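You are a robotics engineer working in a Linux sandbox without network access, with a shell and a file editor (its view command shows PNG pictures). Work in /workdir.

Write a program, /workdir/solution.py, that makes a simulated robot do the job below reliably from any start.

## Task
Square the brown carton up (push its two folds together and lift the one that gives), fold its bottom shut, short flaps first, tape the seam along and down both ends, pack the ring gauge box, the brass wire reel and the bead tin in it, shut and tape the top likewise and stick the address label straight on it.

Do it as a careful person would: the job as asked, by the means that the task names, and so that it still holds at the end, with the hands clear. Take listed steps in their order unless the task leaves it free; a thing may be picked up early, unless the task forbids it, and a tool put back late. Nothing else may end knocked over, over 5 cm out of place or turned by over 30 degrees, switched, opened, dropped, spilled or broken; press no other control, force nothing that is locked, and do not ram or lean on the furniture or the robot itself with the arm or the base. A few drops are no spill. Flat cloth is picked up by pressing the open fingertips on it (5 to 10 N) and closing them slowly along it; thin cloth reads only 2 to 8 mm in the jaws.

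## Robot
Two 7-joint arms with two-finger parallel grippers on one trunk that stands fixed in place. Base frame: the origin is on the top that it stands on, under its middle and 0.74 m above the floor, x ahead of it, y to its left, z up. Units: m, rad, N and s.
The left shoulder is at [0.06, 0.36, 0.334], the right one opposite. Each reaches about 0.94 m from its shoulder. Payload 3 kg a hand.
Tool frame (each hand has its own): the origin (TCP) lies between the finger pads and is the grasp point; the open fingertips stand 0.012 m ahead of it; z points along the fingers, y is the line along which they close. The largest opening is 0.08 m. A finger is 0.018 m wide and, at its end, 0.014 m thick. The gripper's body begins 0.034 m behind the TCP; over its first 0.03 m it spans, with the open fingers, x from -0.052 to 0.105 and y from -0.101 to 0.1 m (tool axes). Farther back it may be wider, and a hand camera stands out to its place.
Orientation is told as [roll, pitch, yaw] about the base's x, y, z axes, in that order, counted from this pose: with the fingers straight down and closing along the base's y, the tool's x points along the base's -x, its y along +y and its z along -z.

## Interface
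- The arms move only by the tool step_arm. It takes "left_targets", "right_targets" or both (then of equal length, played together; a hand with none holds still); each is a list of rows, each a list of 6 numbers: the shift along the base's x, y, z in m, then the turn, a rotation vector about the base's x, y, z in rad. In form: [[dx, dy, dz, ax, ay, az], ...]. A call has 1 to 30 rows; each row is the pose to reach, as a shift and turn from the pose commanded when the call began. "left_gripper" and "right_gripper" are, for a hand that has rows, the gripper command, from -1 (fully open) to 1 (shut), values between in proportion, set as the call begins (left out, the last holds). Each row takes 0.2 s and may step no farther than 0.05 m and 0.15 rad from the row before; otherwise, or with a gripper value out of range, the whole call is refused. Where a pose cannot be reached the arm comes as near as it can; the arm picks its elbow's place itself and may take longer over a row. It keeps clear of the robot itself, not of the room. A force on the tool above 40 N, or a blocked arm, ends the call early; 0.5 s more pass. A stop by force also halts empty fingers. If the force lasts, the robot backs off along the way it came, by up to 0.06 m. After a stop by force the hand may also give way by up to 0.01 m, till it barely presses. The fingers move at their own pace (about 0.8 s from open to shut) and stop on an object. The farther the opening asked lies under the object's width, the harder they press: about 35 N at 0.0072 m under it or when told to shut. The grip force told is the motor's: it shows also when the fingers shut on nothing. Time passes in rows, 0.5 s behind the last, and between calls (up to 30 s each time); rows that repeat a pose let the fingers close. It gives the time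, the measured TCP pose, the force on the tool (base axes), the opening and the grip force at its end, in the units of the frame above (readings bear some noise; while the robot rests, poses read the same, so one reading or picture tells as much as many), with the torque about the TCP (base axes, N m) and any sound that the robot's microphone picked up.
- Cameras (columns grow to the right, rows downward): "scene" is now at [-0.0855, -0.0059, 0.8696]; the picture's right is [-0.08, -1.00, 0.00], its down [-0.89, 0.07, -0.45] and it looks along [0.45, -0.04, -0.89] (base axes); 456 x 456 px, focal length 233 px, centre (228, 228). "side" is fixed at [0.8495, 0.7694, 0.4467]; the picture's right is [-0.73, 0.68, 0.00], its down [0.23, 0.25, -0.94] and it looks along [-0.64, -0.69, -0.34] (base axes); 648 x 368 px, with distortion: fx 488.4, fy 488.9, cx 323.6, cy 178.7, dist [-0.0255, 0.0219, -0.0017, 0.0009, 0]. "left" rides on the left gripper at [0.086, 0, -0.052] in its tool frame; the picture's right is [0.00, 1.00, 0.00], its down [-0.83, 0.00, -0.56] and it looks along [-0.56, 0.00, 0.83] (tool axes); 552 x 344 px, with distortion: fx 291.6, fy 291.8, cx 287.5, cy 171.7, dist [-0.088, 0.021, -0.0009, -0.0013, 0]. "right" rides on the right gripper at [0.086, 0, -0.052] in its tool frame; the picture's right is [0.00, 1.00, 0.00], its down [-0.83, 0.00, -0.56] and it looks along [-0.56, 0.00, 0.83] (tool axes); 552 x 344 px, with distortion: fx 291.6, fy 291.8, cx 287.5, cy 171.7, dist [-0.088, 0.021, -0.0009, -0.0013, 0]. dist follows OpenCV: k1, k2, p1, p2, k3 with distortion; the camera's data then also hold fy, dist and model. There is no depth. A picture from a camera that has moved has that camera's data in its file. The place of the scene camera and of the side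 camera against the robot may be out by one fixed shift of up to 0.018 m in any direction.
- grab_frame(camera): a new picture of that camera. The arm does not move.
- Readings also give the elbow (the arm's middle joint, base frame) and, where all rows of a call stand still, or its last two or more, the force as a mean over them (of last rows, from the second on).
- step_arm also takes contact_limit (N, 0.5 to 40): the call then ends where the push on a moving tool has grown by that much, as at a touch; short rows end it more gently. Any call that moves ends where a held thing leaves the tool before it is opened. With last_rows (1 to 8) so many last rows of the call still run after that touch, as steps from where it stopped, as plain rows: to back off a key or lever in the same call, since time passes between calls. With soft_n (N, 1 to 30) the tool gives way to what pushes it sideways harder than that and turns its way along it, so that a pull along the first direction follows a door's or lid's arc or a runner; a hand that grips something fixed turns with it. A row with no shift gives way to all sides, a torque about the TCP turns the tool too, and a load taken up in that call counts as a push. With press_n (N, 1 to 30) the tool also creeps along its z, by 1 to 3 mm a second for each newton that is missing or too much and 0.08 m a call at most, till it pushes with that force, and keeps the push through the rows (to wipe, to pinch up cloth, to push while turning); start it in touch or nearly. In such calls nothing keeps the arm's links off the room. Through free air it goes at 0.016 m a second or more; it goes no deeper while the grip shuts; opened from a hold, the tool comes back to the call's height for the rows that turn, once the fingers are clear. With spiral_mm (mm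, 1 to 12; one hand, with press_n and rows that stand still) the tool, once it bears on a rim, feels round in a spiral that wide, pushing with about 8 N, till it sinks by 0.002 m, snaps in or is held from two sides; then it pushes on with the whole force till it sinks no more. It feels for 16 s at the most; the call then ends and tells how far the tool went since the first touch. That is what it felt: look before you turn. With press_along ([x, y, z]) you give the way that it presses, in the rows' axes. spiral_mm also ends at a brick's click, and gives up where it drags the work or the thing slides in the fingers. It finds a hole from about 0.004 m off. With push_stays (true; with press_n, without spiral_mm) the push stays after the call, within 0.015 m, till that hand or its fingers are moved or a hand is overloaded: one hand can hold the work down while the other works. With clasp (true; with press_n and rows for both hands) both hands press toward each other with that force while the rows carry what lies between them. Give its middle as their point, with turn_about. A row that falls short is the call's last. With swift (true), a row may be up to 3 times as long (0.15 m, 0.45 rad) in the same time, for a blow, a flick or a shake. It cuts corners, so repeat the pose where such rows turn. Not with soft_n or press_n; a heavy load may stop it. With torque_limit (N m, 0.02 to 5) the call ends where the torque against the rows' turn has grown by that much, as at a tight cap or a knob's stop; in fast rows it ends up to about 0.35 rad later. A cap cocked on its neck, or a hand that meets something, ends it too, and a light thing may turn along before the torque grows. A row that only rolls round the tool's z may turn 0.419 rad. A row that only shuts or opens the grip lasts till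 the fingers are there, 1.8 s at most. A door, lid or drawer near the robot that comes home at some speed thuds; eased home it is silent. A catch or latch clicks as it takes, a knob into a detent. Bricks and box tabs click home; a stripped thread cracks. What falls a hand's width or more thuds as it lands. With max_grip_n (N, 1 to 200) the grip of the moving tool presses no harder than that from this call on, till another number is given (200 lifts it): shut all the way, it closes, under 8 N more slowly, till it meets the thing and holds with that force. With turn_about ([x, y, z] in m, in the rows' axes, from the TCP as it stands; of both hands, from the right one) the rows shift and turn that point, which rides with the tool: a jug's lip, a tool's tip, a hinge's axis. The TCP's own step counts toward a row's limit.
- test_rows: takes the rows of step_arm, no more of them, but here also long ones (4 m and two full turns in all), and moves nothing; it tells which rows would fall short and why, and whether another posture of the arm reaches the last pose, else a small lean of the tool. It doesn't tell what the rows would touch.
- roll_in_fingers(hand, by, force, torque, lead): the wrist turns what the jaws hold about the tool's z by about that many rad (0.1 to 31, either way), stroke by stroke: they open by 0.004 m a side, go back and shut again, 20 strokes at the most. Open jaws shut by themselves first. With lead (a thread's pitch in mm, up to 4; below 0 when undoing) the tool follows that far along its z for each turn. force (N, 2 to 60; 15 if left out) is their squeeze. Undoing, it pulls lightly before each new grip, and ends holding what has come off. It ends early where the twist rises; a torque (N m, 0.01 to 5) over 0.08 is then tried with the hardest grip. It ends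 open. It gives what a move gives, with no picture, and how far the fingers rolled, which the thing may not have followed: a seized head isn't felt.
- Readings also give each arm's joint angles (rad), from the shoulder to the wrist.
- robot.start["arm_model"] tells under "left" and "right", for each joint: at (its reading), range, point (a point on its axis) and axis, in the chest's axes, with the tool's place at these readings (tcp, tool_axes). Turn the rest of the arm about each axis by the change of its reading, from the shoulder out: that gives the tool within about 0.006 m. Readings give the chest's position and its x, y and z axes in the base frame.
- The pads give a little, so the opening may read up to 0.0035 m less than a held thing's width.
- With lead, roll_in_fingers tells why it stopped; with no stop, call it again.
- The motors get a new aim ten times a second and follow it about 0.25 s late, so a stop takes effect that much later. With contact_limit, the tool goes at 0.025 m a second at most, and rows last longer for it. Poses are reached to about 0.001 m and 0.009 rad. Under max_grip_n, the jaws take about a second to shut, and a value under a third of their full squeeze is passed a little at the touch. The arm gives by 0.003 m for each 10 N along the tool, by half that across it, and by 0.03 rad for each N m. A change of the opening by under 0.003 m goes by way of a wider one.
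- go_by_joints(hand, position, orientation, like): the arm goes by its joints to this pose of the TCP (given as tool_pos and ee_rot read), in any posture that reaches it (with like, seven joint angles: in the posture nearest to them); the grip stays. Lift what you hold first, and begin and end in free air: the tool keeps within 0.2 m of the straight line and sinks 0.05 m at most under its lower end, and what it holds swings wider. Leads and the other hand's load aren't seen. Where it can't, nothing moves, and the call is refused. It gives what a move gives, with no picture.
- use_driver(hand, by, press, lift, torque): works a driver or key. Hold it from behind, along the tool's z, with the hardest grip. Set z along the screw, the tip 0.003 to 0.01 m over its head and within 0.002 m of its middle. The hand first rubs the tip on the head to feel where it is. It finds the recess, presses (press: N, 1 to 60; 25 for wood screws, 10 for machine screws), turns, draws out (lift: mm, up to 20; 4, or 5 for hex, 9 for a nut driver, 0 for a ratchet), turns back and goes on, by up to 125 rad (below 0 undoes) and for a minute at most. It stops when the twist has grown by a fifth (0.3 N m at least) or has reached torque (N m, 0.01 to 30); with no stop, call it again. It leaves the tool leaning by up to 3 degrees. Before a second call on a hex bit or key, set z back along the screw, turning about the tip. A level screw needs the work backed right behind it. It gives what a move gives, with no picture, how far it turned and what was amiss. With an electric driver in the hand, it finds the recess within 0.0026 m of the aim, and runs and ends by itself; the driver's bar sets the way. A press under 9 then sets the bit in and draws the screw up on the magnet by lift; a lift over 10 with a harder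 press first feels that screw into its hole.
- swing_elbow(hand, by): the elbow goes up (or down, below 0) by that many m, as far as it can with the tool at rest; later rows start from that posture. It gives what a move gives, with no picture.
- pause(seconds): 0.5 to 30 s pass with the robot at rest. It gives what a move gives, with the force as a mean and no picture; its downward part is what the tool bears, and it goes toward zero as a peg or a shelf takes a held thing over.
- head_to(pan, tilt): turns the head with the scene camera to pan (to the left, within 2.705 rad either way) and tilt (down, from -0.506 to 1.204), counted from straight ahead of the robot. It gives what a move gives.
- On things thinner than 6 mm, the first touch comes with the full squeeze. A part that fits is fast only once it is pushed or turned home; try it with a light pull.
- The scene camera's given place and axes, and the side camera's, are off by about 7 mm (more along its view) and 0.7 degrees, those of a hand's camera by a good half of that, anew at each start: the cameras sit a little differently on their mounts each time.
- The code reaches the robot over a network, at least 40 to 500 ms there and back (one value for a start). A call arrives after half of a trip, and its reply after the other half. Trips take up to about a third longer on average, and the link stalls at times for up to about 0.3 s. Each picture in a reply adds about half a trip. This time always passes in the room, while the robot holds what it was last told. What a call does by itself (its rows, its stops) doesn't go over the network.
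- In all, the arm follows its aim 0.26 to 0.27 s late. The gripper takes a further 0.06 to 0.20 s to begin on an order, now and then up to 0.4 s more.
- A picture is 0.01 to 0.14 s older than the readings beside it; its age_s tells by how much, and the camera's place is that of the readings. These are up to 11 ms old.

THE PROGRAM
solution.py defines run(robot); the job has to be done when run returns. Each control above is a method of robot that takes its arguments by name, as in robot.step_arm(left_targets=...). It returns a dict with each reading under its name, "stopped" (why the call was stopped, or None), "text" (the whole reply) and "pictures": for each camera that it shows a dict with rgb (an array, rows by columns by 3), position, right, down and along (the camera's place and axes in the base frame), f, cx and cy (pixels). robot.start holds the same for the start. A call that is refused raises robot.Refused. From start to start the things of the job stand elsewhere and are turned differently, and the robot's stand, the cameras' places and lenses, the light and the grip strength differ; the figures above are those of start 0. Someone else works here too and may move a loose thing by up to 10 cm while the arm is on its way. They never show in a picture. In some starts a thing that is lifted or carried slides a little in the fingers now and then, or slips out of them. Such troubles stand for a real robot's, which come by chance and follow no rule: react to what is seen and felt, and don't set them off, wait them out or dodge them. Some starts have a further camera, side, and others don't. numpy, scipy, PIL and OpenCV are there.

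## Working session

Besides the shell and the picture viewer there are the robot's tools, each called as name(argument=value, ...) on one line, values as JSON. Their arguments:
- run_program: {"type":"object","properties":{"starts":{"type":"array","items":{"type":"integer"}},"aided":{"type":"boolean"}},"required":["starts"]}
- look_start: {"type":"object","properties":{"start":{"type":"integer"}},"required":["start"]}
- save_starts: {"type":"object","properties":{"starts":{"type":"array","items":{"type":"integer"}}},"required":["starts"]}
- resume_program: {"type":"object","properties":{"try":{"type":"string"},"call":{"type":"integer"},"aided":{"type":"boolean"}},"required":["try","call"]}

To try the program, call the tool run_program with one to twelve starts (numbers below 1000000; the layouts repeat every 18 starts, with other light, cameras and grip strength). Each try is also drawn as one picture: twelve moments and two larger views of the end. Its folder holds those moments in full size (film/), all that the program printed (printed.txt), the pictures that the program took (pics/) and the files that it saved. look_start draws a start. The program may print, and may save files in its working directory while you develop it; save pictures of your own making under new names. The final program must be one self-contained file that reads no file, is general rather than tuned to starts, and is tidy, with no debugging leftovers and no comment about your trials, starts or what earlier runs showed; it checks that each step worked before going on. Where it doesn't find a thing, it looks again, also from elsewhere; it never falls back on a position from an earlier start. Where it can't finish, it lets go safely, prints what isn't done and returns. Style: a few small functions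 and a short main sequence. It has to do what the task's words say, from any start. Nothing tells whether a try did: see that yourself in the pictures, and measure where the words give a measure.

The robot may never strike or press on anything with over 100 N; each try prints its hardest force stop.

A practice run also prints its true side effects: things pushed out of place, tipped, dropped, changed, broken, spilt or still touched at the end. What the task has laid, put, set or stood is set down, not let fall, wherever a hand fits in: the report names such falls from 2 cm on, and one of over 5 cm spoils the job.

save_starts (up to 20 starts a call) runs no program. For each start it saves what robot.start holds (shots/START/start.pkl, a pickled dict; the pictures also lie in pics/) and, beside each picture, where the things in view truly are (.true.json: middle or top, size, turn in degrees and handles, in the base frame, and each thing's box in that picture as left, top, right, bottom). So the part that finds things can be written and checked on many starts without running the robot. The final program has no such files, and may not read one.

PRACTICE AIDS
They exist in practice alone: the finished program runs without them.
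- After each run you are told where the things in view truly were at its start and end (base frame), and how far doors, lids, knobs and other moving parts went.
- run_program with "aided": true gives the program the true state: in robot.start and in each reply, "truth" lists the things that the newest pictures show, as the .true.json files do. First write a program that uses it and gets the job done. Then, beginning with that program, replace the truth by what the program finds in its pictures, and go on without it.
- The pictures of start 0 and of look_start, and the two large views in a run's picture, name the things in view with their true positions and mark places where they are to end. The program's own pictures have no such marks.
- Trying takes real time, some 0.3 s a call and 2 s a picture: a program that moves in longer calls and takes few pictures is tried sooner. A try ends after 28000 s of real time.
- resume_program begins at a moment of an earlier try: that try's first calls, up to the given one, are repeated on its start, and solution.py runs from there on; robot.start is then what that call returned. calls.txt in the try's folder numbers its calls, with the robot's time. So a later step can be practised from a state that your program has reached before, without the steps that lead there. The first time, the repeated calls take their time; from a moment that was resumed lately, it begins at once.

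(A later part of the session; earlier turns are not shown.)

```bash
cd /workdir; cat src/20_sight.py
```

```text
# ---------------------------------------------------------------- sight
# A thing is found by laying a model of its edges and colours over the pictures of the hand cameras.

CAMERA = at(0.086, 0, -0.052) @ ry(-34.2) @ rz(90)

# Ranges of log(red / green), log(green / blue) and log(green), counted from the table's colour.
COLOURS = {
    'wood': ((-0.06, 0.05), (-0.06, 0.2), (-0.45, 0.3)),
    'card': ((0.015, 0.22), (-0.18, 0.2), (-1.8, -0.15)),
    'tape': ((0.12, 0.6), (0.06, 1.2), (-1.5, 0.1)),
    'red': ((0.5, 3), (-0.7, -0.1), (-3, 0)),
    'teal': ((-3, -0.3), (-0.65, -0.3), (-1.5, 0.5)),
    'yellow': ((-0.1, 0.15), (0.15, 2), (-0.6, 0.5)),
    'cream': ((-0.16, 0), (-0.32, 0.05), (-0.6, 0.4)),
    'white': ((-0.25, -0.05), (-0.6, -0.3), (-0.1, 1)),
    'grey': ((-0.28, -0.08), (-0.6, -0.3), (-0.75, -0.1)),
    'dark': ((-0.4, -0.03), (-0.8, -0.25), (-4, -0.55)),
}


def viewpoint(target, distance, roll=0, pitch=0, yaw=0):
    """The tool pose whose camera looks at the target from that far, leaned and twisted as in tool()."""
    return tool(*target, roll, pitch, yaw) @ at(z=-distance) @ rz(90) @ inv(CAMERA)


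class View:
    """An undistorted picture, with its camera's pose, its colours and its edges."""

    def __init__(self, picture, correction):
        self.pose = np.eye(4)
        self.pose[:3] = np.column_stack([picture[key] for key in ('right', 'down', 'along', 'position')])
        self.pose = self.pose @ correction
        self.lens = np.array([[picture['f'], 0, picture['cx']], [0, picture.get('fy', picture['f']), picture['cy']], [0, 0, 1]])
        rgb = cv2.undistort(picture['rgb'], self.lens, np.array(picture.get('dist', [0.0] * 5)))
        rgb = cv2.GaussianBlur(rgb.astype(np.float32), (0, 0), 0.8)
        tone = np.log(rgb + 6) @ np.float32([[1, 0, 0], [-1, 1, 1], [0, -1, 0]])
        warm = tone[(cv2.inRange(tone, (0, 0.33, 0), (0.3, 0.85, 9)) > 0) & (rgb[..., 0] < 245)]
        require(len(warm) > 500, 'the table is not in the picture')
        wooden = warm @ [-1, 1, 0.5]
        table = np.median(warm[wooden > np.percentile(wooden, 60)], axis=0)
        self.tone = tone - table
        mixed = rgb @ np.float32([[2, 0, 0], [-2, 2, 1], [0, -2, 0]]) / np.exp(table[2])
        slope = cv2.Sobel(mixed, -1, 1, 0) + 1j * cv2.Sobel(mixed, -1, 0, 1)
        size = np.sqrt((np.abs(slope) ** 2).sum(axis=2)) + 1e-6
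        twice = (slope ** 2).sum(axis=2) / size / (1.4 * cv2.GaussianBlur(size, (0, 0), 2.5) + 0.2)
        self.maps = {('edges', 0): np.dstack([twice.real, twice.imag]).astype(np.float32)}

    def map(self, name, blur):
        if (name, 0) not in self.maps:
            low, high = np.float32(COLOURS[name]).T
            inside = np.minimum(self.tone - low, high - self.tone) / np.float32([0.04, 0.08, 0.2])
            self.maps[name, 0] = np.clip(0.5 + inside, 0, 1).prod(axis=2)
        if (name, blur) not in self.maps:
            self.maps[name, blur] = cv2.GaussianBlur(self.maps[name, 0], (0, 0), blur)
        return self.maps[name, blur]

    def pixels(self, poses, points):
        seen = np.float32(self.lens @ inv(self.pose)[:3] @ poses) @ np.float32(np.c_[points, np.ones(len(points))].T)
        depth = np.maximum(seen[:, 2], 0.01)
        return seen[:, 0] / depth, seen[:, 1] / depth

    def tones(self, pose, points):
        return cv2.remap(self.tone, *self.pixels(pose[None], np.array(points)), cv2.INTER_LINEAR)[0]

    def match(self, poses, part, blur):
        """For each pose, how much of a model's part the picture shows, from 0 to 1."""
        name, _, points = part
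        u, v = self.pixels(poses, points[:, :3])
        found = cv2.remap(self.map(name, blur), u, v, cv2.INTER_LINEAR)
        if name == 'edges':
            du, dv = np.subtract(self.pixels(poses, points[:, :3] + 0.003 * points[:, 3:]), (u, v))
            found = (found[..., 0] * (dv * dv - du * du) - found[..., 1] * 2 * du * dv) / (du * du + dv * dv + 1e-9)
        return found.mean(axis=1)


def rectangle(length, width, frame=np.eye(4)):
    return [place(frame @ at(x * length / 2, y * width / 2)) for x, y in ((1, 1), (-1, 1), (-1, -1), (1, -1), (1, 1))]


def circle(radius, frame=np.eye(4)):
    return [place(frame @ rz(angle) @ at(radius)) for angle in range(0, 361, 15)]


def edges(*lines, spacing=0.012, weight=1.5):
    """The part of a model that is made of edges along these polylines."""
    points = []
    for start, end in (pair for line in lines for pair in zip(np.array(line), np.array(line)[1:])):
        length = np.linalg.norm(end - start)
        count = max(1, round(length / spacing))
        points += [np.r_[start + (end - start) * (k + 0.5) / count, (end - start) / length] for k in range(count)]
    return 'edges', weight, np.array(points)


def patch(colour, *outlines, sizes=(0.3, 0.6, 0.85), weight=1.0):
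    """The part of a model that has this colour: its outlines, shrunk or grown to these sizes."""
    rings = [np.mean(line[1:], axis=0) * (1 - size) + size * np.array(line) for line in outlines for size in sizes]
    around = sum(np.linalg.norm(np.diff(ring, axis=0), axis=1).sum() for ring in rings)
    return colour, weight, edges(*rings, spacing=around / 80)[2]


def fit(views, model, guess, reach, tries=20000):
    """The pose within reach (x, y, z, turn, shear) of the guess that suits the views best, and how well (up to 1)."""
    def poses(steps):
        x, y, z, turn, shear = steps.T
        none = 0 * x
        moves = [[cos(turn + shear), -sin(turn), none, x], [sin(turn + shear), cos(turn), none, y],
                 [none, none, none + 1, z], [none, none, none, none + 1]]
        return guess @ middle @ np.moveaxis(moves, 2, 0) @ inv(middle)

    points = np.vstack([part[2][:, :3] for part in model])
    middle, radius = at(*points.mean(axis=0)), np.hypot(*points.std(axis=0)[:2])
    pixel = np.linalg.norm(place(guess @ middle) - place(views[0].pose)) / views[0].lens[0, 0]
    stride = pixel * np.array([1, 1, 1, 57 / radius, 57 / radius])
    random, reach = np.random.default_rng(0), np.array(reach)
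    steps = random.uniform(-1, 1, (tries, 5)) * reach
    for blur, kept in zip(np.geomspace(min(9, radius / pixel / 4), 0.7, 11), (200, 150, 100, 70, 50, 30, 20, 10, 5, 3, 1)):
        trial = poses(steps)
        scores = sum(part[1] * view.match(trial, part, round(blur, 1)) for part in model for view in views)
        best = steps[np.argsort(-scores)[:kept]]
        noise = random.normal(size=(800, 5)) * random.uniform(0.1, 1, (800, 1)) * stride * blur ** 1.3
        steps = np.clip(np.r_[best, best[random.integers(kept, size=800)] + noise], -reach, reach)
    return poses(best)[0], scores.max() / len(views) / sum(max(part[1], 0) for part in model)
```

```bash
cd /workdir; cat src/25_things.py
```

```text
BOARD = at(z=0.133) @ ry(54)


def finger_model():
    """The dark pads of the open fingers, in the camera's frame."""
    pad = [(0, 0.0375, 0.0066), (0.009, 0.0387, 0.0093), (0.009, 0.0492, 0.0095), (0.009, 0.0493, -0.0055),
           (-0.009, 0.0486, -0.0054), (-0.009, 0.0404, -0.0052)]
    pads = [[place(inv(CAMERA) @ at(x, side * y, z)) for x, y, z in pad + pad[:1]] for side in (1, -1)]
    return [edges(*[line[:-1] for line in pads], spacing=0.002), patch('dark', *pads, weight=0.3), patch('white', *pads, weight=-0.3)]


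def edge_model():
    def line(x):
        return [(x, -0.4, 0), (x, 0.4, 0)]
    return [edges(line(0)), ('wood', 0.5, edges(line(-0.008), line(-0.03))[2]),
            ('wood', -1, edges(line(0.008), line(0.03))[2])]


def lying_model(shear, taped):
    back = WALL / 2 + CARD if taped else FLAP_TIP
    folds = [(y + up * WIDE * cos(shear), 1.5 * CARD + up * WIDE * sin(shear))
             for y, up in ((-LONG / 2, 0), (-LONG / 2, 1), (LONG / 2, 1), (LONG / 2, 0))][:3 + (shear > 50)]
    front, rear, *creases = [[(x, *fold) for fold in folds] for x in (FLAP_TIP, -back, WALL / 2, -WALL / 2)]
    outline = front + rear[::-1] + front[:1]
    walls = [[front[k], front[k + 1], rear[k + 1], rear[k], front[k]] for k in range(len(folds) - 1)]
    return [edges(outline), edges(*creases, *zip(front[1:-1], rear[1:-1]), weight=1), patch('card', *walls, sizes=(0.3, 0.6, 0.8, 0.93))]


def standing_model(rim, front, back, short, taped):
    x, y = WIDE / 2 + CARD / 2, LONG / 2 + CARD / 2
    corners = edges(*[[(a * x, b * y, 0), (a * x, b * y, rim)] for a in (1, -1) for b in (1, -1)], weight=0.5)
    faces = [rectangle(FLAP, LONG - CARD, rz(turn) @ at(x, 0, rim) @ ry(-90 - angle) @ at(FLAP / 2))
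             for turn, angle in ((0, front), (180, back))]
    if front == back == 90:
        top, strip = at(z=rim + 0.001), TAPE * taped
        seam = [[place(top @ at(a * strip / 2, b * LONG / 2)) for b in (1, -1)] for a in (1, -1)]
        beside = [rectangle(0.045, LONG, top @ at(side * 0.051)) for side in (1, -1)]
        return [edges(rectangle(WIDE + 0.002, LONG, top)), edges(*seam, weight=1), corners, patch('card', *beside, weight=0.7)]
    if short < 80:
        faces += [rectangle(FLAP, WIDE - CARD, rz(turn) @ at(y, 0, rim - CARD) @ ry(-90 - short) @ at(FLAP / 2)) for turn in (90, -90)]
    return [edges(*[face[3:] for face in faces]), corners, patch('card', *faces, sizes=(0.5, 0.9), weight=0.7)]


def gun_model():
    roll, handle = at(0.105, -0.0534, 0.027), rectangle(0.129, 0.021, at(0.229, -0.026, 0.014))
    return [edges(circle(0.054, roll), circle(0.037, roll), handle, spacing=0.008), patch('red', circle(0.037, roll), weight=0.5),
            patch('red', handle), patch('tape', circle(0.045, roll), sizes=(1,), weight=0.5)]


def tray_model():
    outline = rectangle(0.18, 0.18)
    return [edges(outline), patch('grey', outline, sizes=(0.75, 0.85)), patch('wood', outline, sizes=(1.2,), weight=0.3)]


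def item_model(name):
    length, width, height = ITEMS[name]
    top = at(z=height / 2)
    if name == 'ring gauge box':
        outline = rectangle(length, width, top)
        return [edges(outline, spacing=0.005), patch('yellow', outline, weight=0.5), patch('grey', outline, weight=-0.7),
                patch('card', outline, weight=-0.5), patch('wood', outline, sizes=(1.25,), weight=-0.3)]
    outline = circle(width / 2, top)
    if name == 'bead tin':
        return [edges(outline), patch('teal', outline)]
    return [edges(outline, circle(0.0155, top)), patch('cream', outline, sizes=(0.45,), weight=0.5),
            patch('dark', outline, sizes=(0.85,), weight=0.5)]


def leaflet_model():
    board = rectangle(0.325, 0.42, BOARD)
    return [edges(board), patch('wood', board, sizes=(0.97,), weight=-0.7), patch('wood', board, sizes=(1.1,), weight=0.5)]


def label_model(in_feeder):
    outline = rectangle(0.114, 0.076, at(z=0.002))
    feeder = rectangle(0.108, 0.118, at(-0.03))[:4]
    label = [edges(outline, spacing=0.006), patch('white', outline, sizes=(0.5, 0.93))]
    return label + [edges(feeder, weight=1), patch('dark', feeder, sizes=(0.85,), weight=0.5)] * in_feeder


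# Each thing's model, and the height of its frame above the table.
MODELS = {'flat carton': (lying_model(*FLAT), 0), 'leaflet': (leaflet_model(), 0), 'tape gun': (gun_model(), 0.029), 'address label': (label_model(True), 0.075),
          'tray': (tray_model(), 0.012), **{name: (item_model(name), 0.004 + ITEMS[name][2] / 2) for name in ITEMS}}
FOUND = 0.4


def middle_of(name):
    return at(*np.vstack([part[2][:, :2] for part in MODELS[name][0]]).mean(axis=0))


def over(target, distance, hand):
    """A viewpoint above the target, leaned where the target lies near the robot."""
    pitch = np.interp(target[0], [0, 0.2, 0.36, 0.55], [35, 10, 10, -20])
    return viewpoint(target, distance, pitch=pitch, roll=-10 * SIDE[hand] * (abs(target[1]) > 0.45))


def best_place(view, name):
    """Where in the whole view a thing is most likely, and how well it fits there."""
    model, height = MODELS[name]
    target = place(view.pose @ at(z=(height - view.pose[2, 3]) / view.pose[2, 2]))
    return fit([view], model, at(*target) @ inv(middle_of(name)), (0.25, 0.38, 0, 180, 0))


def search(rig, hand, name):
    """Looks for a thing from one place after another."""
    for x, y in ((0.25, 0.15), (0.1, 0.1), (0.15, 0.55), (0.45, 0.3), (0.3, -0.1)):
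        rig.go(hand, over((x, y * SIDE[hand], 0), 0.45, hand))
        pose, score = best_place(rig.view(hand), name)
        if score > FOUND + 0.05:
            rig.things[name] = pose
            return pose
    raise Trouble(f'the {name} is not to be seen')


def glance(rig, view, name, reach=0.13):
    """Brings the known place of a thing up to date; False if the view does not show it near there."""
    pose, score = fit([view], MODELS[name][0], rig.things[name], (reach, reach, 0, 700 * reach, 0))
    if score > FOUND:
        rig.things[name] = pose
    return score > FOUND


def look_at(rig, hand, name, distance):
    """Looks at a thing from above; searches for it if it is not where it was."""
    for _ in range(2):
        if name in rig.things:
            rig.go(hand, over(place(rig.things[name] @ middle_of(name)), distance, hand), grip=OPEN)
            if glance(rig, rig.view(hand), name):
                return rig.things[name]
        search(rig, hand, name)
    return rig.things[name]


def stays(rig, hand, name):
    """Whether a thing is still where it was seen, now that the hand is near; brings its place up to date."""
    before = rig.things[name]
    after, score = fit([rig.view(hand)], MODELS[name][0], before, (0.05, 0.05, 0, 25, 0), 6000)
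    if score > 0.2 and np.linalg.norm(place((after - before) @ middle_of(name))) < 0.012:
        rig.things[name] = after
    return rig.things[name] is after


def close_in(rig, hand, name, distance, way, opening):
    """Looks at a thing and goes the way toward it, again if it has been moved meanwhile; gives its place."""
    for _ in range(4):
        path = way(look_at(rig, hand, name, distance))
        rig.go(hand, *path, grip=opening)
        if stays(rig, hand, name):
            return rig.things[name]
        rig.go(hand, path[0])
    raise Trouble(f'the {name} is not where it seemed to be')


def recognise(rig, views, stages):
    """Which of these stages the carton is in, if any; brings its frame up to date."""
    fits = {stage: fit(views, (lying_model if isinstance(stage, Lying) else standing_model)(*stage), rig.box,
                       (0.12, 0.12, 0, 35, 8), 6000) for stage in stages}
    stage = max(fits, key=lambda stage: fits[stage][1])
    box, score = fits[stage]
    if score > FOUND:
        rig.box = at(*place(box)) @ rz(heading(box @ rz(90)) - 90)
        return stage


def look_at_carton(rig, roll=32):
    """Looks at the carton from both its ends; gives which of the stages that it may have reached it is in."""
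    for distance, pitch in ((0.36, 20), (0.4, 8), (0.42, 30)):
        middle = place(rig.box) + 0.125 * Z
        pitch -= np.interp(middle[0], [0.33, 0.5], [0, 25])
        rig.follow({hand: [viewpoint(middle, distance, roll=2 - roll * side, pitch=pitch + 5 * side)] for hand, side in SIDE.items()}, grip=OPEN)
        rig.views = {hand: rig.view(hand) for hand in SIDE}
        stage = recognise(rig, list(rig.views.values()), rig.stages)
        if stage:
            rig.stages = [stage]
            return stage
    raise Trouble('the carton is not as it should be')


def survey(rig):
    """Sets the hand cameras right by the fingers in their pictures, and finds the things and the table's edge."""
    rig.follow({hand: [viewpoint((0.22, 0.27 * side, 0), 0.5, pitch=15)] for hand, side in SIDE.items()}, grip=OPEN)
    for hand in SIDE:
        view = rig.view(hand)
        fingers, _ = fit([view], finger_model(), view.pose, (0.01, 0.012, 0.018, 1.2, 0), 3000)
        rig.correction[hand] = rig.correction[hand] @ inv(fingers) @ view.pose
    views = [rig.view(hand) for hand in SIDE]
    for name in ('flat carton', 'tape gun', 'address label', 'tray'):
        pose, score = max((best_place(view, name) for view in views), key=lambda found: found[1])
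        if score > FOUND:
            rig.things[name] = pose
    edge, score = fit(views, edge_model(), at(0.38), (0.2, 0, 0, 50, 0), 3000)
    require(score > 0.3, "the table's edge is not to be seen")
    settle(rig, edge)


def settle(rig, edge):
    rig.spot = at(min(0.288, edge[0, 3] - 0.089), 0.135) @ rz(-12)
    rig.bed = at(min(0.278, edge[0, 3] - 0.054), 0.135) @ rz(-12)
    rig.lean = 20
```

```bash
cd /workdir; cat src/30_square.py src/90_main.py
```

```text
# ---------------------------------------------------------------- squaring up
# The carton's frame lies on the table under the middle of its walls, with y along its long walls.
# While it lies, x points to the flaps by which it will be stood up.

NOTCH = 0.05


def slide(rig, name, goal, touches):
    """Slides a thing under two fingertips, set down where they keep clearest of the robot; it turns only while it slides."""
    for _ in range(5):
        hand = nearer_hand(rig.things.get(name, goal) @ middle_of(name))
        thing = look_at(rig, hand, name, 0.4)
        distance, angle = apart(thing, goal)
        if distance < 0.01 and angle < 4:
            return thing
        rig.park(hand)
        hand, touch = touches
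        detour = np.clip(0.0025 * angle - distance / 2, 0, 0.04)
        halfway = beyond(hand, wound((unwound(hand, thing @ touch) + unwound(hand, goal @ touch)) / 2), -detour, 0)
        rig.go(hand, raised(thing @ touch, 0.15), raised(thing @ touch, 0.02), grip=OPEN)
        rig.go(hand, thing @ touch, step=0.005)
        rig.go(hand, *[None] * 6, halfway, goal @ touch, step=0.012, swing=3, press_n=16, press_along=[0, 0, -1])
        rig.go(hand, raised(goal @ touch, 0.15))
        rig.park(hand)
        rig.things[name] = goal
    raise Trouble(f'the {name} does not slide to its place')


def nearer_hand(pose):
    return 'left' if pose[1, 3] > 0 else 'right'


def at_left_fold(rig, shear):
    """Open fingers astride the left fold: one pushes it, the other keeps the wall above from tipping up."""
    lean = np.interp(shear, [0, 40, 90, 135], [12, 18, 18, 2])
    depth = NOTCH * sin(lean)
    across = LONG / 2 + WIDE * cos(shear) + CARD * sin(shear) - depth * min(sin(lean), cos(shear) / sin(shear))
    height = max(2 * CARD + WIDE * sin(shear) - depth, 0.0045)
    return rig.box @ tool(0, across, height, roll=-lean, pitch=rig.lean + 5) @ at(0.009, -NOTCH / 2, -0.012)


def at_right_fold(rig, shear):
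    """Shut fingers as a stop for the right fold; the hand leans and draws back as the wall comes up."""
    lean = np.clip(shear - 45, 0, 28)
    across = min(-CARD * sin(shear), 0.079 * cos(shear) / sin(shear) - 0.016) - LONG / 2
    return rig.box @ tool(0, across, 0.0023 + 0.018 * sin(lean), roll=lean, yaw=90) @ at(0.009, 0, -0.012)


def give_way(rig, left, right):
    """Pushes the folds of the flat carton together and lifts the left one, which then gives."""
    rig.move([None] * 12, [None], clasp=True, press_n=20)
    rig.box = rig.box @ at(y=place(inv(rig.box) @ (rig.pose(rig.left) + rig.pose(rig.right) - left - right))[1] / 2)
    for shears, force in ((range(2, 15, 2), 20), (range(14, 27, 2), 10)):
        path = [at_left_fold(rig, shear) for shear in shears]
        offset = at(*(place(rig.aim(rig.left)) - place(path[0]))[:2])
        rig.move([offset @ pose for pose in path], [None], clasp=True, press_n=force)


def push_open(rig, first):
    """Opens the walls well past square, so that they spring back to square."""
    aside = at(*0.012 * rig.box[:3, 1])
    left, right = aside @ at_left_fold(rig, first), inv(aside) @ at_right_fold(rig, first)
    rig.move([raised(left, 0.12)], [raised(right, 0.15)], grip={rig.left: NOTCH, rig.right: 0})
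    rig.posture(rig.left, raised(left, 0.12), 'left fold')
    rig.posture(rig.right, raised(right, 0.15), 'right fold')
    rig.move([raised(left, 0.015)], [raised(right, 0.015)])
    rig.move([raised(left, 0.006)], [raised(right, 0.006)], step=0.004, contact_limit=8)
    rig.move([left], [right], step=0.001, contact_limit=4)
    require(apart(rig.pose(rig.right), right)[0] < 0.006, 'the fingers do not come down beside the folds')
    if first == FLAT.shear:
        give_way(rig, left, right)
    shears = range(max(first, 29), 111, 3)
    rig.move([at_left_fold(rig, shear) for shear in shears], [at_right_fold(rig, shear) for shear in shears])
    rig.go(rig.right, rig.box @ tool(0.02, -0.2, 0.08, roll=20, yaw=90), rig.box @ tool(0.12, -0.27, 0.2, yaw=45))
    rig.go(rig.left, *[at_left_fold(rig, shear) for shear in range(113, 138, 3)], None)
    rig.call('pause', seconds=15)
    rig.go(rig.left, *[at_left_fold(rig, shear) for shear in range(131, 79, -3)])
    rig.go(rig.left, raised(rig.pose(rig.left), 0.06))
    rig.park(*SIDE)


def square_up(rig):
    if rig.stages == [FLAT] or look_at_carton(rig) == FLAT:
        rig.box = slide(rig, 'flat carton', rig.bed, (rig.right, tool(0, 0.03, 0.023, yaw=90)))
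    first = rig.stages[0].shear
    rig.stages = [Lying(shear) for shear in (FLAT.shear, 20, 40, 60, 75, 90)]
    if first < 90:
        push_open(rig, first)
    require(look_at_carton(rig).shear == 90, 'the walls do not stand square')


def stand_up(rig):
    """Takes the lying carton by its upper long flap and stands it on its other end."""
    stage = look_at_carton(rig)
    if isinstance(stage, Standing):
        return
    rim = UPRIGHT if stage.taped else UPSIDE_DOWN
    grip = at(FLAP_TIP - 0.006, -0.05, WIDE + 1.5 * CARD) @ rz(-10) @ tool(pitch=90, yaw=90)
    start, end = rig.box @ grip, rig.spot @ at(WIDE / 2 + CARD, 0, rim - WALL / 2) @ ry(-90) @ grip
    rig.park(*SIDE)
    rig.go(rig.right, raised(backed(start, 0.05), 0.08), grip=0.03)
    rig.posture(rig.right, raised(backed(start, 0.05), 0.04), 'upper flap')
    rig.go(rig.right, backed(start, 0.04), start, step=0.015)
    require(rig.grip(rig.right, 0) > 0.0003, 'the upper flap is not in the fingers')
    rig.stages.append(Standing(rim, 0, 0, 0))
    path = [wound(unwound(rig.right, start) * (1 - part) + unwound(rig.right, end) * part) for part in np.linspace(0, 1, 10)]
    for pose, turned in zip(path, range(0, 91, 10)):
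        pose[2, 3] = 0.025 + end[2, 3] * sin(turned) + start[2, 3] * cos(turned)
    rig.go(rig.right, *path, raised(end, 0.008), step=0.025, swing=5)
    rig.go(rig.right, raised(end, -0.004), step=0.002, contact_limit=3)
    rig.grip(rig.right, 0.03)
    rig.go(rig.right, backed(rig.pose(rig.right), 0.06))
    rig.park(*SIDE)
    rig.box = rig.spot
    require(isinstance(look_at_carton(rig), Standing), 'the carton does not stand')
# ---------------------------------------------------------------- the job

def let_go(rig, hands):
    """Sets down what the hands hold, draws them back and parks them."""
    for hand in hands:
        if hand not in rig.held:
            rig.grip(hand, min(rig.opening(hand) + 0.016, OPEN))
        clear = backed(rig.pose(hand), 0.05)
        rig.go(hand, clear, raised(clear, max(0.3 - clear[2, 3], 0.03)), step=0.015)
    for hand in hands:
        if rig.held.get(hand) == 'tape gun':
            return_gun(rig)
        elif hand in rig.held:
            put_down(rig, hand)
        rig.park(hand)


def attempt(rig, step, hands=('right', 'left')):
    """Does a step; after a trouble the hands let go and the step starts again with a new look."""
    for _ in range(4):
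        try:
            step(rig)
            return True
        except (Trouble, rig.robot.Refused) as trouble:
            print(f'{step.__name__}: {trouble}')
        for order in (hands, hands[::-1], hands):
            try:
                let_go(rig, order)
                break
            except (Trouble, rig.robot.Refused) as trouble:
                print(f'letting go: {trouble}')
    return False


STEPS = [survey, square_up, stand_up, shut_and_tape, lay_down, stand_up, splay_front_flap, pack, shut_and_tape, stick_label]


def run(robot):
    rig = Rig(robot)
    for done, step in enumerate(STEPS):
        if not attempt(rig, step):
            print('not done:', ', '.join(step.__name__.replace('_', ' ') for step in STEPS[done:]))
            return
    print('the carton is packed, taped and labelled')
```

```bash
cd /workdir; cat src/40_shut.py src/50_turn.py
```

```text
# ---------------------------------------------------------------- shutting and taping
# The frame of the standing carton lies on the table under its middle, with x forward and y along the seam.

ROLLER = 0.012
ON_GUN = tool(0.182, -0.0255, 0, pitch=25)
ON_ROLLER = at(0, -0.0067) @ ON_GUN
GUN_UPRIGHT = ry(-90) @ rx(180)
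GUN_CARRIED = {'left': tool(0.55, 0.5, 0.22, pitch=25, yaw=-20), 'right': tool(0.4, -0.65, 0.25, yaw=-100)}
GUN_TURNED = {'left': tool(0.5, 0.45, 0.33, pitch=25, yaw=-170), 'right': tool(0.45, -0.5, 0.36, pitch=-25, yaw=10)}


def shifted(box, pose, x=0.0, y=0.0, z=0.0):
    """The pose, shifted along the carton's axes."""
    return at(*box[:3, :3] @ (x, y, z)) @ pose


def on_flap(outward, hinge, angle, lever, turn, opening=0.0):
    """The fingertips against the outside of a flap that is folded in by that angle."""
    along, normal = Z * cos(angle) - outward * sin(angle), outward * cos(angle) + Z * sin(angle)
    return touching(hinge + lever * along + CARD * normal, normal, turn, opening)


def fold_short_flaps(rig, box, rim):
    """Bends both short flaps in at once, past level, since they spring back."""
    def path(side):
        hinge, turn = np.array([-0.017, side * LONG / 2, rim - CARD]), tool(roll=-38 * side, pitch=23)
        arc = [on_flap(side * Y, hinge, angle, 0.035, turn) for angle in (*range(0, 126, 5), *[125] * 8, *range(115, 54, -15))]
        toward = [at(0.08, 0.04 * side, 0.06), at(0.06, 0.03 * side), at(y=0.02 * side)]
        away = [at(0.02, 0.02 * side, 0.06), at(0.08, 0.03 * side, 0.09)]
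        return [box @ pose for pose in [shift @ arc[0] for shift in toward] + arc + [shift @ arc[-1] for shift in away]]
    rig.move(path(1), path(-1), grip=0)


def fold_long_flaps(rig, box, flaps):
    """Folds the front flap and the back flap down; the right hand stays on the seam."""
    def front(angle):
        pitch = np.interp(angle, [-70, 0], [70, 32])
        lever = np.interp(angle, [0, 45], [0.058, 0.052]) + 0.009 * np.clip(6 * cos(angle + pitch), -1, 1)
        return box @ on_flap(X, np.array([WIDE / 2, 0.055, rim]), angle, lever, tool(pitch=pitch, yaw=180), 0.05)

    def back(angle):
        crosswise = tool(roll=10, pitch=np.interp(angle, [25, 86], [12, 0]), yaw=90)
        return pushed @ on_flap(-X, np.array([-WIDE / 2, -0.082, rim]), angle, 0.06, crosswise, 0.016)

    rim, first = flaps.rim, min(flaps.front, 15) - 14
    pushed = box @ at(-0.004 * (rim == UPSIDE_DOWN))
    hold, aside = box @ tool(-0.036, 0, rim + 0.006, pitch=-6), box @ tool(-0.035, -0.07, rim + 0.1, pitch=-6)
    down, up = ([raised(hold, 0.03), hold], [raised(hold, 0.03), aside]) if first < 0 else ([aside], [aside])
    rig.move([box @ tool(0.24, 0.25, rim + 0.2, pitch=25), shifted(box, front(first), 0.06, 0, 0.08)],
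             [None, raised(hold, 0.1)], grip={rig.left: 0.05, rig.right: OPEN})
    rig.posture(rig.left, shifted(box, front(first), 0.06, 0, 0.08), 'front flap')
    rig.posture(rig.right, raised(hold, 0.1), 'short flaps')
    rig.move([shifted(box, front(first), 0.06), front(first)], down, step=0.012)
    rig.go(rig.left, *[front(angle) for angle in np.arange(68, first, -4)[::-1]])
    rig.go(rig.right, *up, step=0.025)
    rig.go(rig.left, *[front(angle) for angle in range(72, 89, 4)])
    rig.go(rig.right, raised(back(-22), 0.05), grip=0.016)
    rig.posture(rig.right, raised(back(-22), 0.05), 'back flap')
    rig.press(rig.left, 22)
    seam = pushed @ touching((0, -0.082, rim + CARD + 0.002), Z, tool(roll=10, yaw=90))
    rig.go(rig.right, *[back(angle) for angle in range(-22, 87, 4)], seam, step=0.01)
    rig.press(rig.right, 20)
    rig.go(rig.left, shifted(box, rig.pose(rig.left), 0.03, 0.03, 0.08), box @ viewpoint(Z * rim, 0.3, roll=-38, pitch=rig.lean - 6, yaw=-80), grip=OPEN)
    flaps = recognise(rig, [rig.view(rig.left)], [flaps] if flaps.taped else [Standing(rim, *angles, 90) for angles in ((90, 90), (90, 47), (47, 90))])
    require(flaps and flaps.front == flaps.back, 'the long flaps are not held down')


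def take_gun(rig):
    rig.park(rig.left)
    grip = close_in(rig, rig.left, 'tape gun', 0.38, lambda gun: [beyond(rig.left, gun @ ON_GUN, 0.08, 0.12), backed(gun @ ON_GUN, 0.06)], OPEN) @ ON_GUN
    rig.go(rig.left, grip, step=0.015)
    require(0.012 < rig.grip(rig.left, 0) < 0.03, 'the tape gun is not in the fingers')
    rig.held[rig.left] = 'tape gun'
    rig.taken.setdefault(rig.left, grip)
    rig.go(rig.left, beyond(rig.left, grip, 0.01, 0.02), beyond(rig.left, grip, 0.05, 0.1), GUN_CARRIED[rig.left])


def fetch_gun(rig):
    take_gun(rig)
    rig.posture(rig.left, GUN_CARRIED[rig.left], 'taping')
    rig.go(rig.left, GUN_TURNED[rig.left])


def put_down(rig, hand):
    """Sets the held thing down where the hand took it."""
    grip = rig.taken[hand]
    rig.go(hand, beyond(hand, grip, 0.05, 0.1), beyond(hand, grip, 0.01, 0.03), raised(grip, 0.015))
    rig.go(hand, raised(grip, -0.008), step=0.002, contact_limit=4)
    rig.grip(hand, min(rig.opening(hand) + 0.025, OPEN))
    del rig.held[hand]
    rig.go(hand, backed(grip, 0.05), beyond(hand, grip, 0.08, 0.16))


def return_gun(rig):
    if rig.left not in rig.held:
        take_gun(rig)
    else:
        rig.go(rig.left, GUN_TURNED[rig.left], GUN_CARRIED[rig.left])
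        rig.posture(rig.left, GUN_CARRIED[rig.left], 'gun back')
    put_down(rig, rig.left)
    rig.things['tape gun'] = rig.taken[rig.left] @ inv(ON_GUN)


def tape_seam(rig, box, rim):
    """Rolls the gun up the left end, along the seam and down the right end, and cuts the tape there."""
    top = rim + 0.002
    level = top + ROLLER

    def gun(y, z, lean):
        return box @ at(0, y, z) @ rx(lean) @ GUN_UPRIGHT @ ON_ROLLER

    def roller():
        return place(inv(box) @ rig.aim(rig.left) @ inv(ON_ROLLER))[1:]

    def roll(points, toward, force=8, **options):
        along = box[:3, :3] @ toward
        rig.go(rig.left, *[gun(*point) for point in points], step=0.005, swing=2.5, press_n=force, press_along=along.tolist(), **options)
        return roller()

    def line(start, end):
        return np.linspace(start, end, 12)

    rig.go(rig.left, gun(0.2, top + 0.02, -10), gun(0.175, top - 0.04, -42), gun(0.145, top - 0.058, -48))
    require(not rig.go(rig.left, gun(0.1, top - 0.058, -48), step=0.002, contact_limit=3), 'the roller does not meet the carton')
    y, z = roller()
    near, far = y - ROLLER + 0.002, y - ROLLER - LONG - 2 * CARD
    roll([(y, z, -48)] * 12 + [(y, top - 0.002, -48)], -Y, 9)
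    rig.go(rig.left, *[gun(near + 0.013 * cos(a), top + 0.015 * sin(a), min(a / 6 - 48, -36)) for a in range(10, 111, 20)], step=0.004)
    y, z = roll([(near - 0.005, level + 0.002, -36)] * 6, -Z)
    roll(line((y, z, -36), (0.045, z, -15)), -Z, push_stays=True)
    hold_back_flap(rig, box, top)
    y, z = roller()
    y, z = roll(line((y, z, -15), (-0.03, z, 20)), -Z)
    roll(line((y, z, 20), (far + 0.003, z, 62)), -Z)
    rig.go(rig.left, *[gun(far - 0.015 * sin(a), top + 0.013 * cos(a), 61 + a / 10) for a in range(10, 111, 20)], step=0.004)
    y, z = roller()
    y, z = roll([(y, z, 73)] * 15 + [(y, top - 0.064, 73)], Y, 9)
    roll([*line((y, z, 73), (y, z, 45)), *line((y, z, 45), (y - 0.016, z, 25))], Y, 6)
    rig.go(rig.left, gun(-0.16, z, 25), step=0.01)
    rig.go(rig.left, gun(-0.17, top + 0.05, 25), shifted(box, gun(-0.1, top + 0.06, 10), 0.12), shifted(box, gun(0.2, top + 0.04, 0), 0.1))
    rig.go(rig.right, raised(rig.pose(rig.right), 0.04), box @ tool(0.05, -0.04, rim + 0.12), box @ tool(0.2, -0.25, rim + 0.15))


def hold_back_flap(rig, box, top):
    """Takes the right hand off the seam, out of the gun's way, and holds the carton down by its back flap."""
    hold = box @ touching((-0.066, -0.032, top + 0.005), Z, tool(pitch=-26))
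    rig.go(rig.right, shifted(box, rig.pose(rig.right), 0, -0.02, 0.04), box @ tool(-0.02, -0.1, top + 0.06), grip=OPEN)
    rig.posture(rig.right, box @ tool(-0.02, -0.1, top + 0.06), 'beside the gun')
    rig.go(rig.right, box @ tool(-0.06, -0.07, top + 0.055, pitch=-14), raised(hold, 0.025), hold)
    rig.press(rig.right, 20)


def tape_shows(view, box, rim, side):
    """Whether the view shows tape, redder than the card beside it, down that end and along that half of the seam."""
    def redness(across, stretch):
        return np.median(view.tones(box, [(x, side * y, z) for x in across for y, z in np.linspace(*stretch, 5)])[:, :2].sum(axis=1))
    down = [[(LONG / 2 + CARD, rim - depth), (LONG / 2 + CARD, rim - depth - 0.012)] for depth in (0.012, 0.024, 0.036)]
    along = [[(y, rim), (y + 0.02, rim)] for y in (0, 0.02, 0.04, 0.06, 0.08)]
    return all(redness((-0.01, 0, 0.01), stretch) - redness((-0.05, -0.04, 0.04, 0.05), stretch) > 0.13 for stretch in down + along)


def shut_and_tape(rig):
    flaps = look_at_carton(rig)
    rim = flaps.rim
    if flaps.short == 0:
        rig.stages.append(flaps._replace(short=62))
        fold_short_flaps(rig, rig.box, rim)
        flaps = look_at_carton(rig)
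        require(flaps.short > 0, 'the short flaps are not folded in')
    rig.stages += [Standing(rim, 47, 0, 85), Standing(rim, 47, 47, 85)]
    fold_long_flaps(rig, rig.box, flaps)
    require(attempt(rig, fetch_gun, [rig.left]), 'the tape gun is not in the hand')
    rig.stages = [Standing(rim, 47, 47, 85), Standing(rim, 90, 90, 90, True)]
    tape_seam(rig, rig.box, rim)
    require(attempt(rig, return_gun, [rig.left]), 'the tape gun is not back in its place')
    rig.park(*SIDE)
    require(look_at_carton(rig, roll=40).taped and all(tape_shows(rig.views[hand], rig.box, rim, side)
                                                      for hand, side in ((rig.left, 1), (rig.right, -1))),
            'the tape does not cover the seam and both ends')


# ---------------------------------------------------------------- turning over

def lay_down(rig):
    """Clasps the upside-down carton by its ends and lays it on its back wall."""
    def hands(frame, half_span):
        return [frame @ at(0.058, side * half_span, 0.138) @ ry(90 + rig.lean) @ tool(roll=-20 * side, yaw=-90 * side) for side in (1, -1)]

    def move(frames, half_span, **options):
        return rig.move(*zip(*[hands(frame, half_span) for frame in frames]), **options)

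    def turned(angle, x, z):
        return rig.bed @ at(x, 0, z) @ ry(-angle) @ at(z=WALL / 2 - UPSIDE_DOWN)

    if isinstance(look_at_carton(rig), Lying):
        return
    box, lying = rig.box, turned(90, 0, WIDE / 2 + CARD)
    rig.park(*SIDE)
    move([box @ at(0.12, 0, 0.14)], 0.17, grip=0.034)
    for hand, pose, purpose in zip((rig.left, rig.right), hands(box @ at(0.1, 0, 0.04), 0.15), ('left end', 'right end')):
        rig.posture(hand, pose, purpose)
    move([box @ at(0.06), box], 0.135, step=0.02)
    move([box], 0.126)
    rig.stages.append(Lying(90, True))
    rig.move([None] * 8, [None], clasp=True, press_n=10)
    half_span = np.linalg.norm(place(rig.aim(rig.left)) - place(rig.aim(rig.right))) / 2
    turning = [turned(angle, 0.03, 0.15) for angle in (10, 30, 50, 70, 90)]
    move([raised(box, 0.02), *turning, raised(lying, 0.009)], half_span, clasp=True, press_n=10, step=0.02, swing=5)
    move([raised(lying, 0.001)], half_span, step=0.002)
    move([lying], 0.14)
    move([turned(90, 0.08, 0.19)], 0.16)
    rig.park(*SIDE)
    rig.box = rig.bed
    require(isinstance(look_at_carton(rig), Lying), 'the carton does not lie on its side')


def splay_front_flap(rig):
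    """Holds the carton by its back flap and bends the front flap far out, so that a hand fits in."""
    def inside(angle):
        pitch = np.interp(angle, [-120, -60, 0], [35, 10, 5])
        along, normal = Z * cos(angle) - X * sin(angle), -X * cos(angle) - Z * sin(angle)
        return box @ touching(np.array([WIDE / 2, 0.045, UPRIGHT]) + 0.058 * along, normal, tool(pitch=pitch, yaw=180), 0.04)

    if look_at_carton(rig).front < 0:
        return
    box = rig.box
    grip = box @ tool(-WIDE / 2 - CARD / 2, -0.05, UPRIGHT + FLAP - 0.006, roll=10, yaw=90)
    rig.park(*SIDE)
    rig.go(rig.right, backed(grip, 0.08), grip=0.03)
    rig.go(rig.right, grip, step=0.015)
    require(rig.grip(rig.right, 0) > 0.0003, 'the back flap is not in the fingers')
    rig.press(rig.right, 15)
    rig.stages.append(Standing(UPRIGHT, SPLAY, 0, 0))
    rig.go(rig.left, shifted(box, inside(10), 0.08, 0.08, 0.12), raised(inside(10), 0.05), grip=0.04)
    rig.go(rig.left, *[inside(angle) for angle in range(10, -129, -6)], step=0.012)
    rig.call('pause', seconds=8)
    rig.go(rig.left, *[inside(angle) for angle in range(-120, -49, 10)], shifted(box, inside(-50), 0.04, 0.04, 0.1))
    rig.grip(rig.right, 0.03)
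    rig.go(rig.right, backed(grip, 0.06))
    rig.park(*SIDE)
    require(look_at_carton(rig).front < 0, 'the front flap does not stay out')
```

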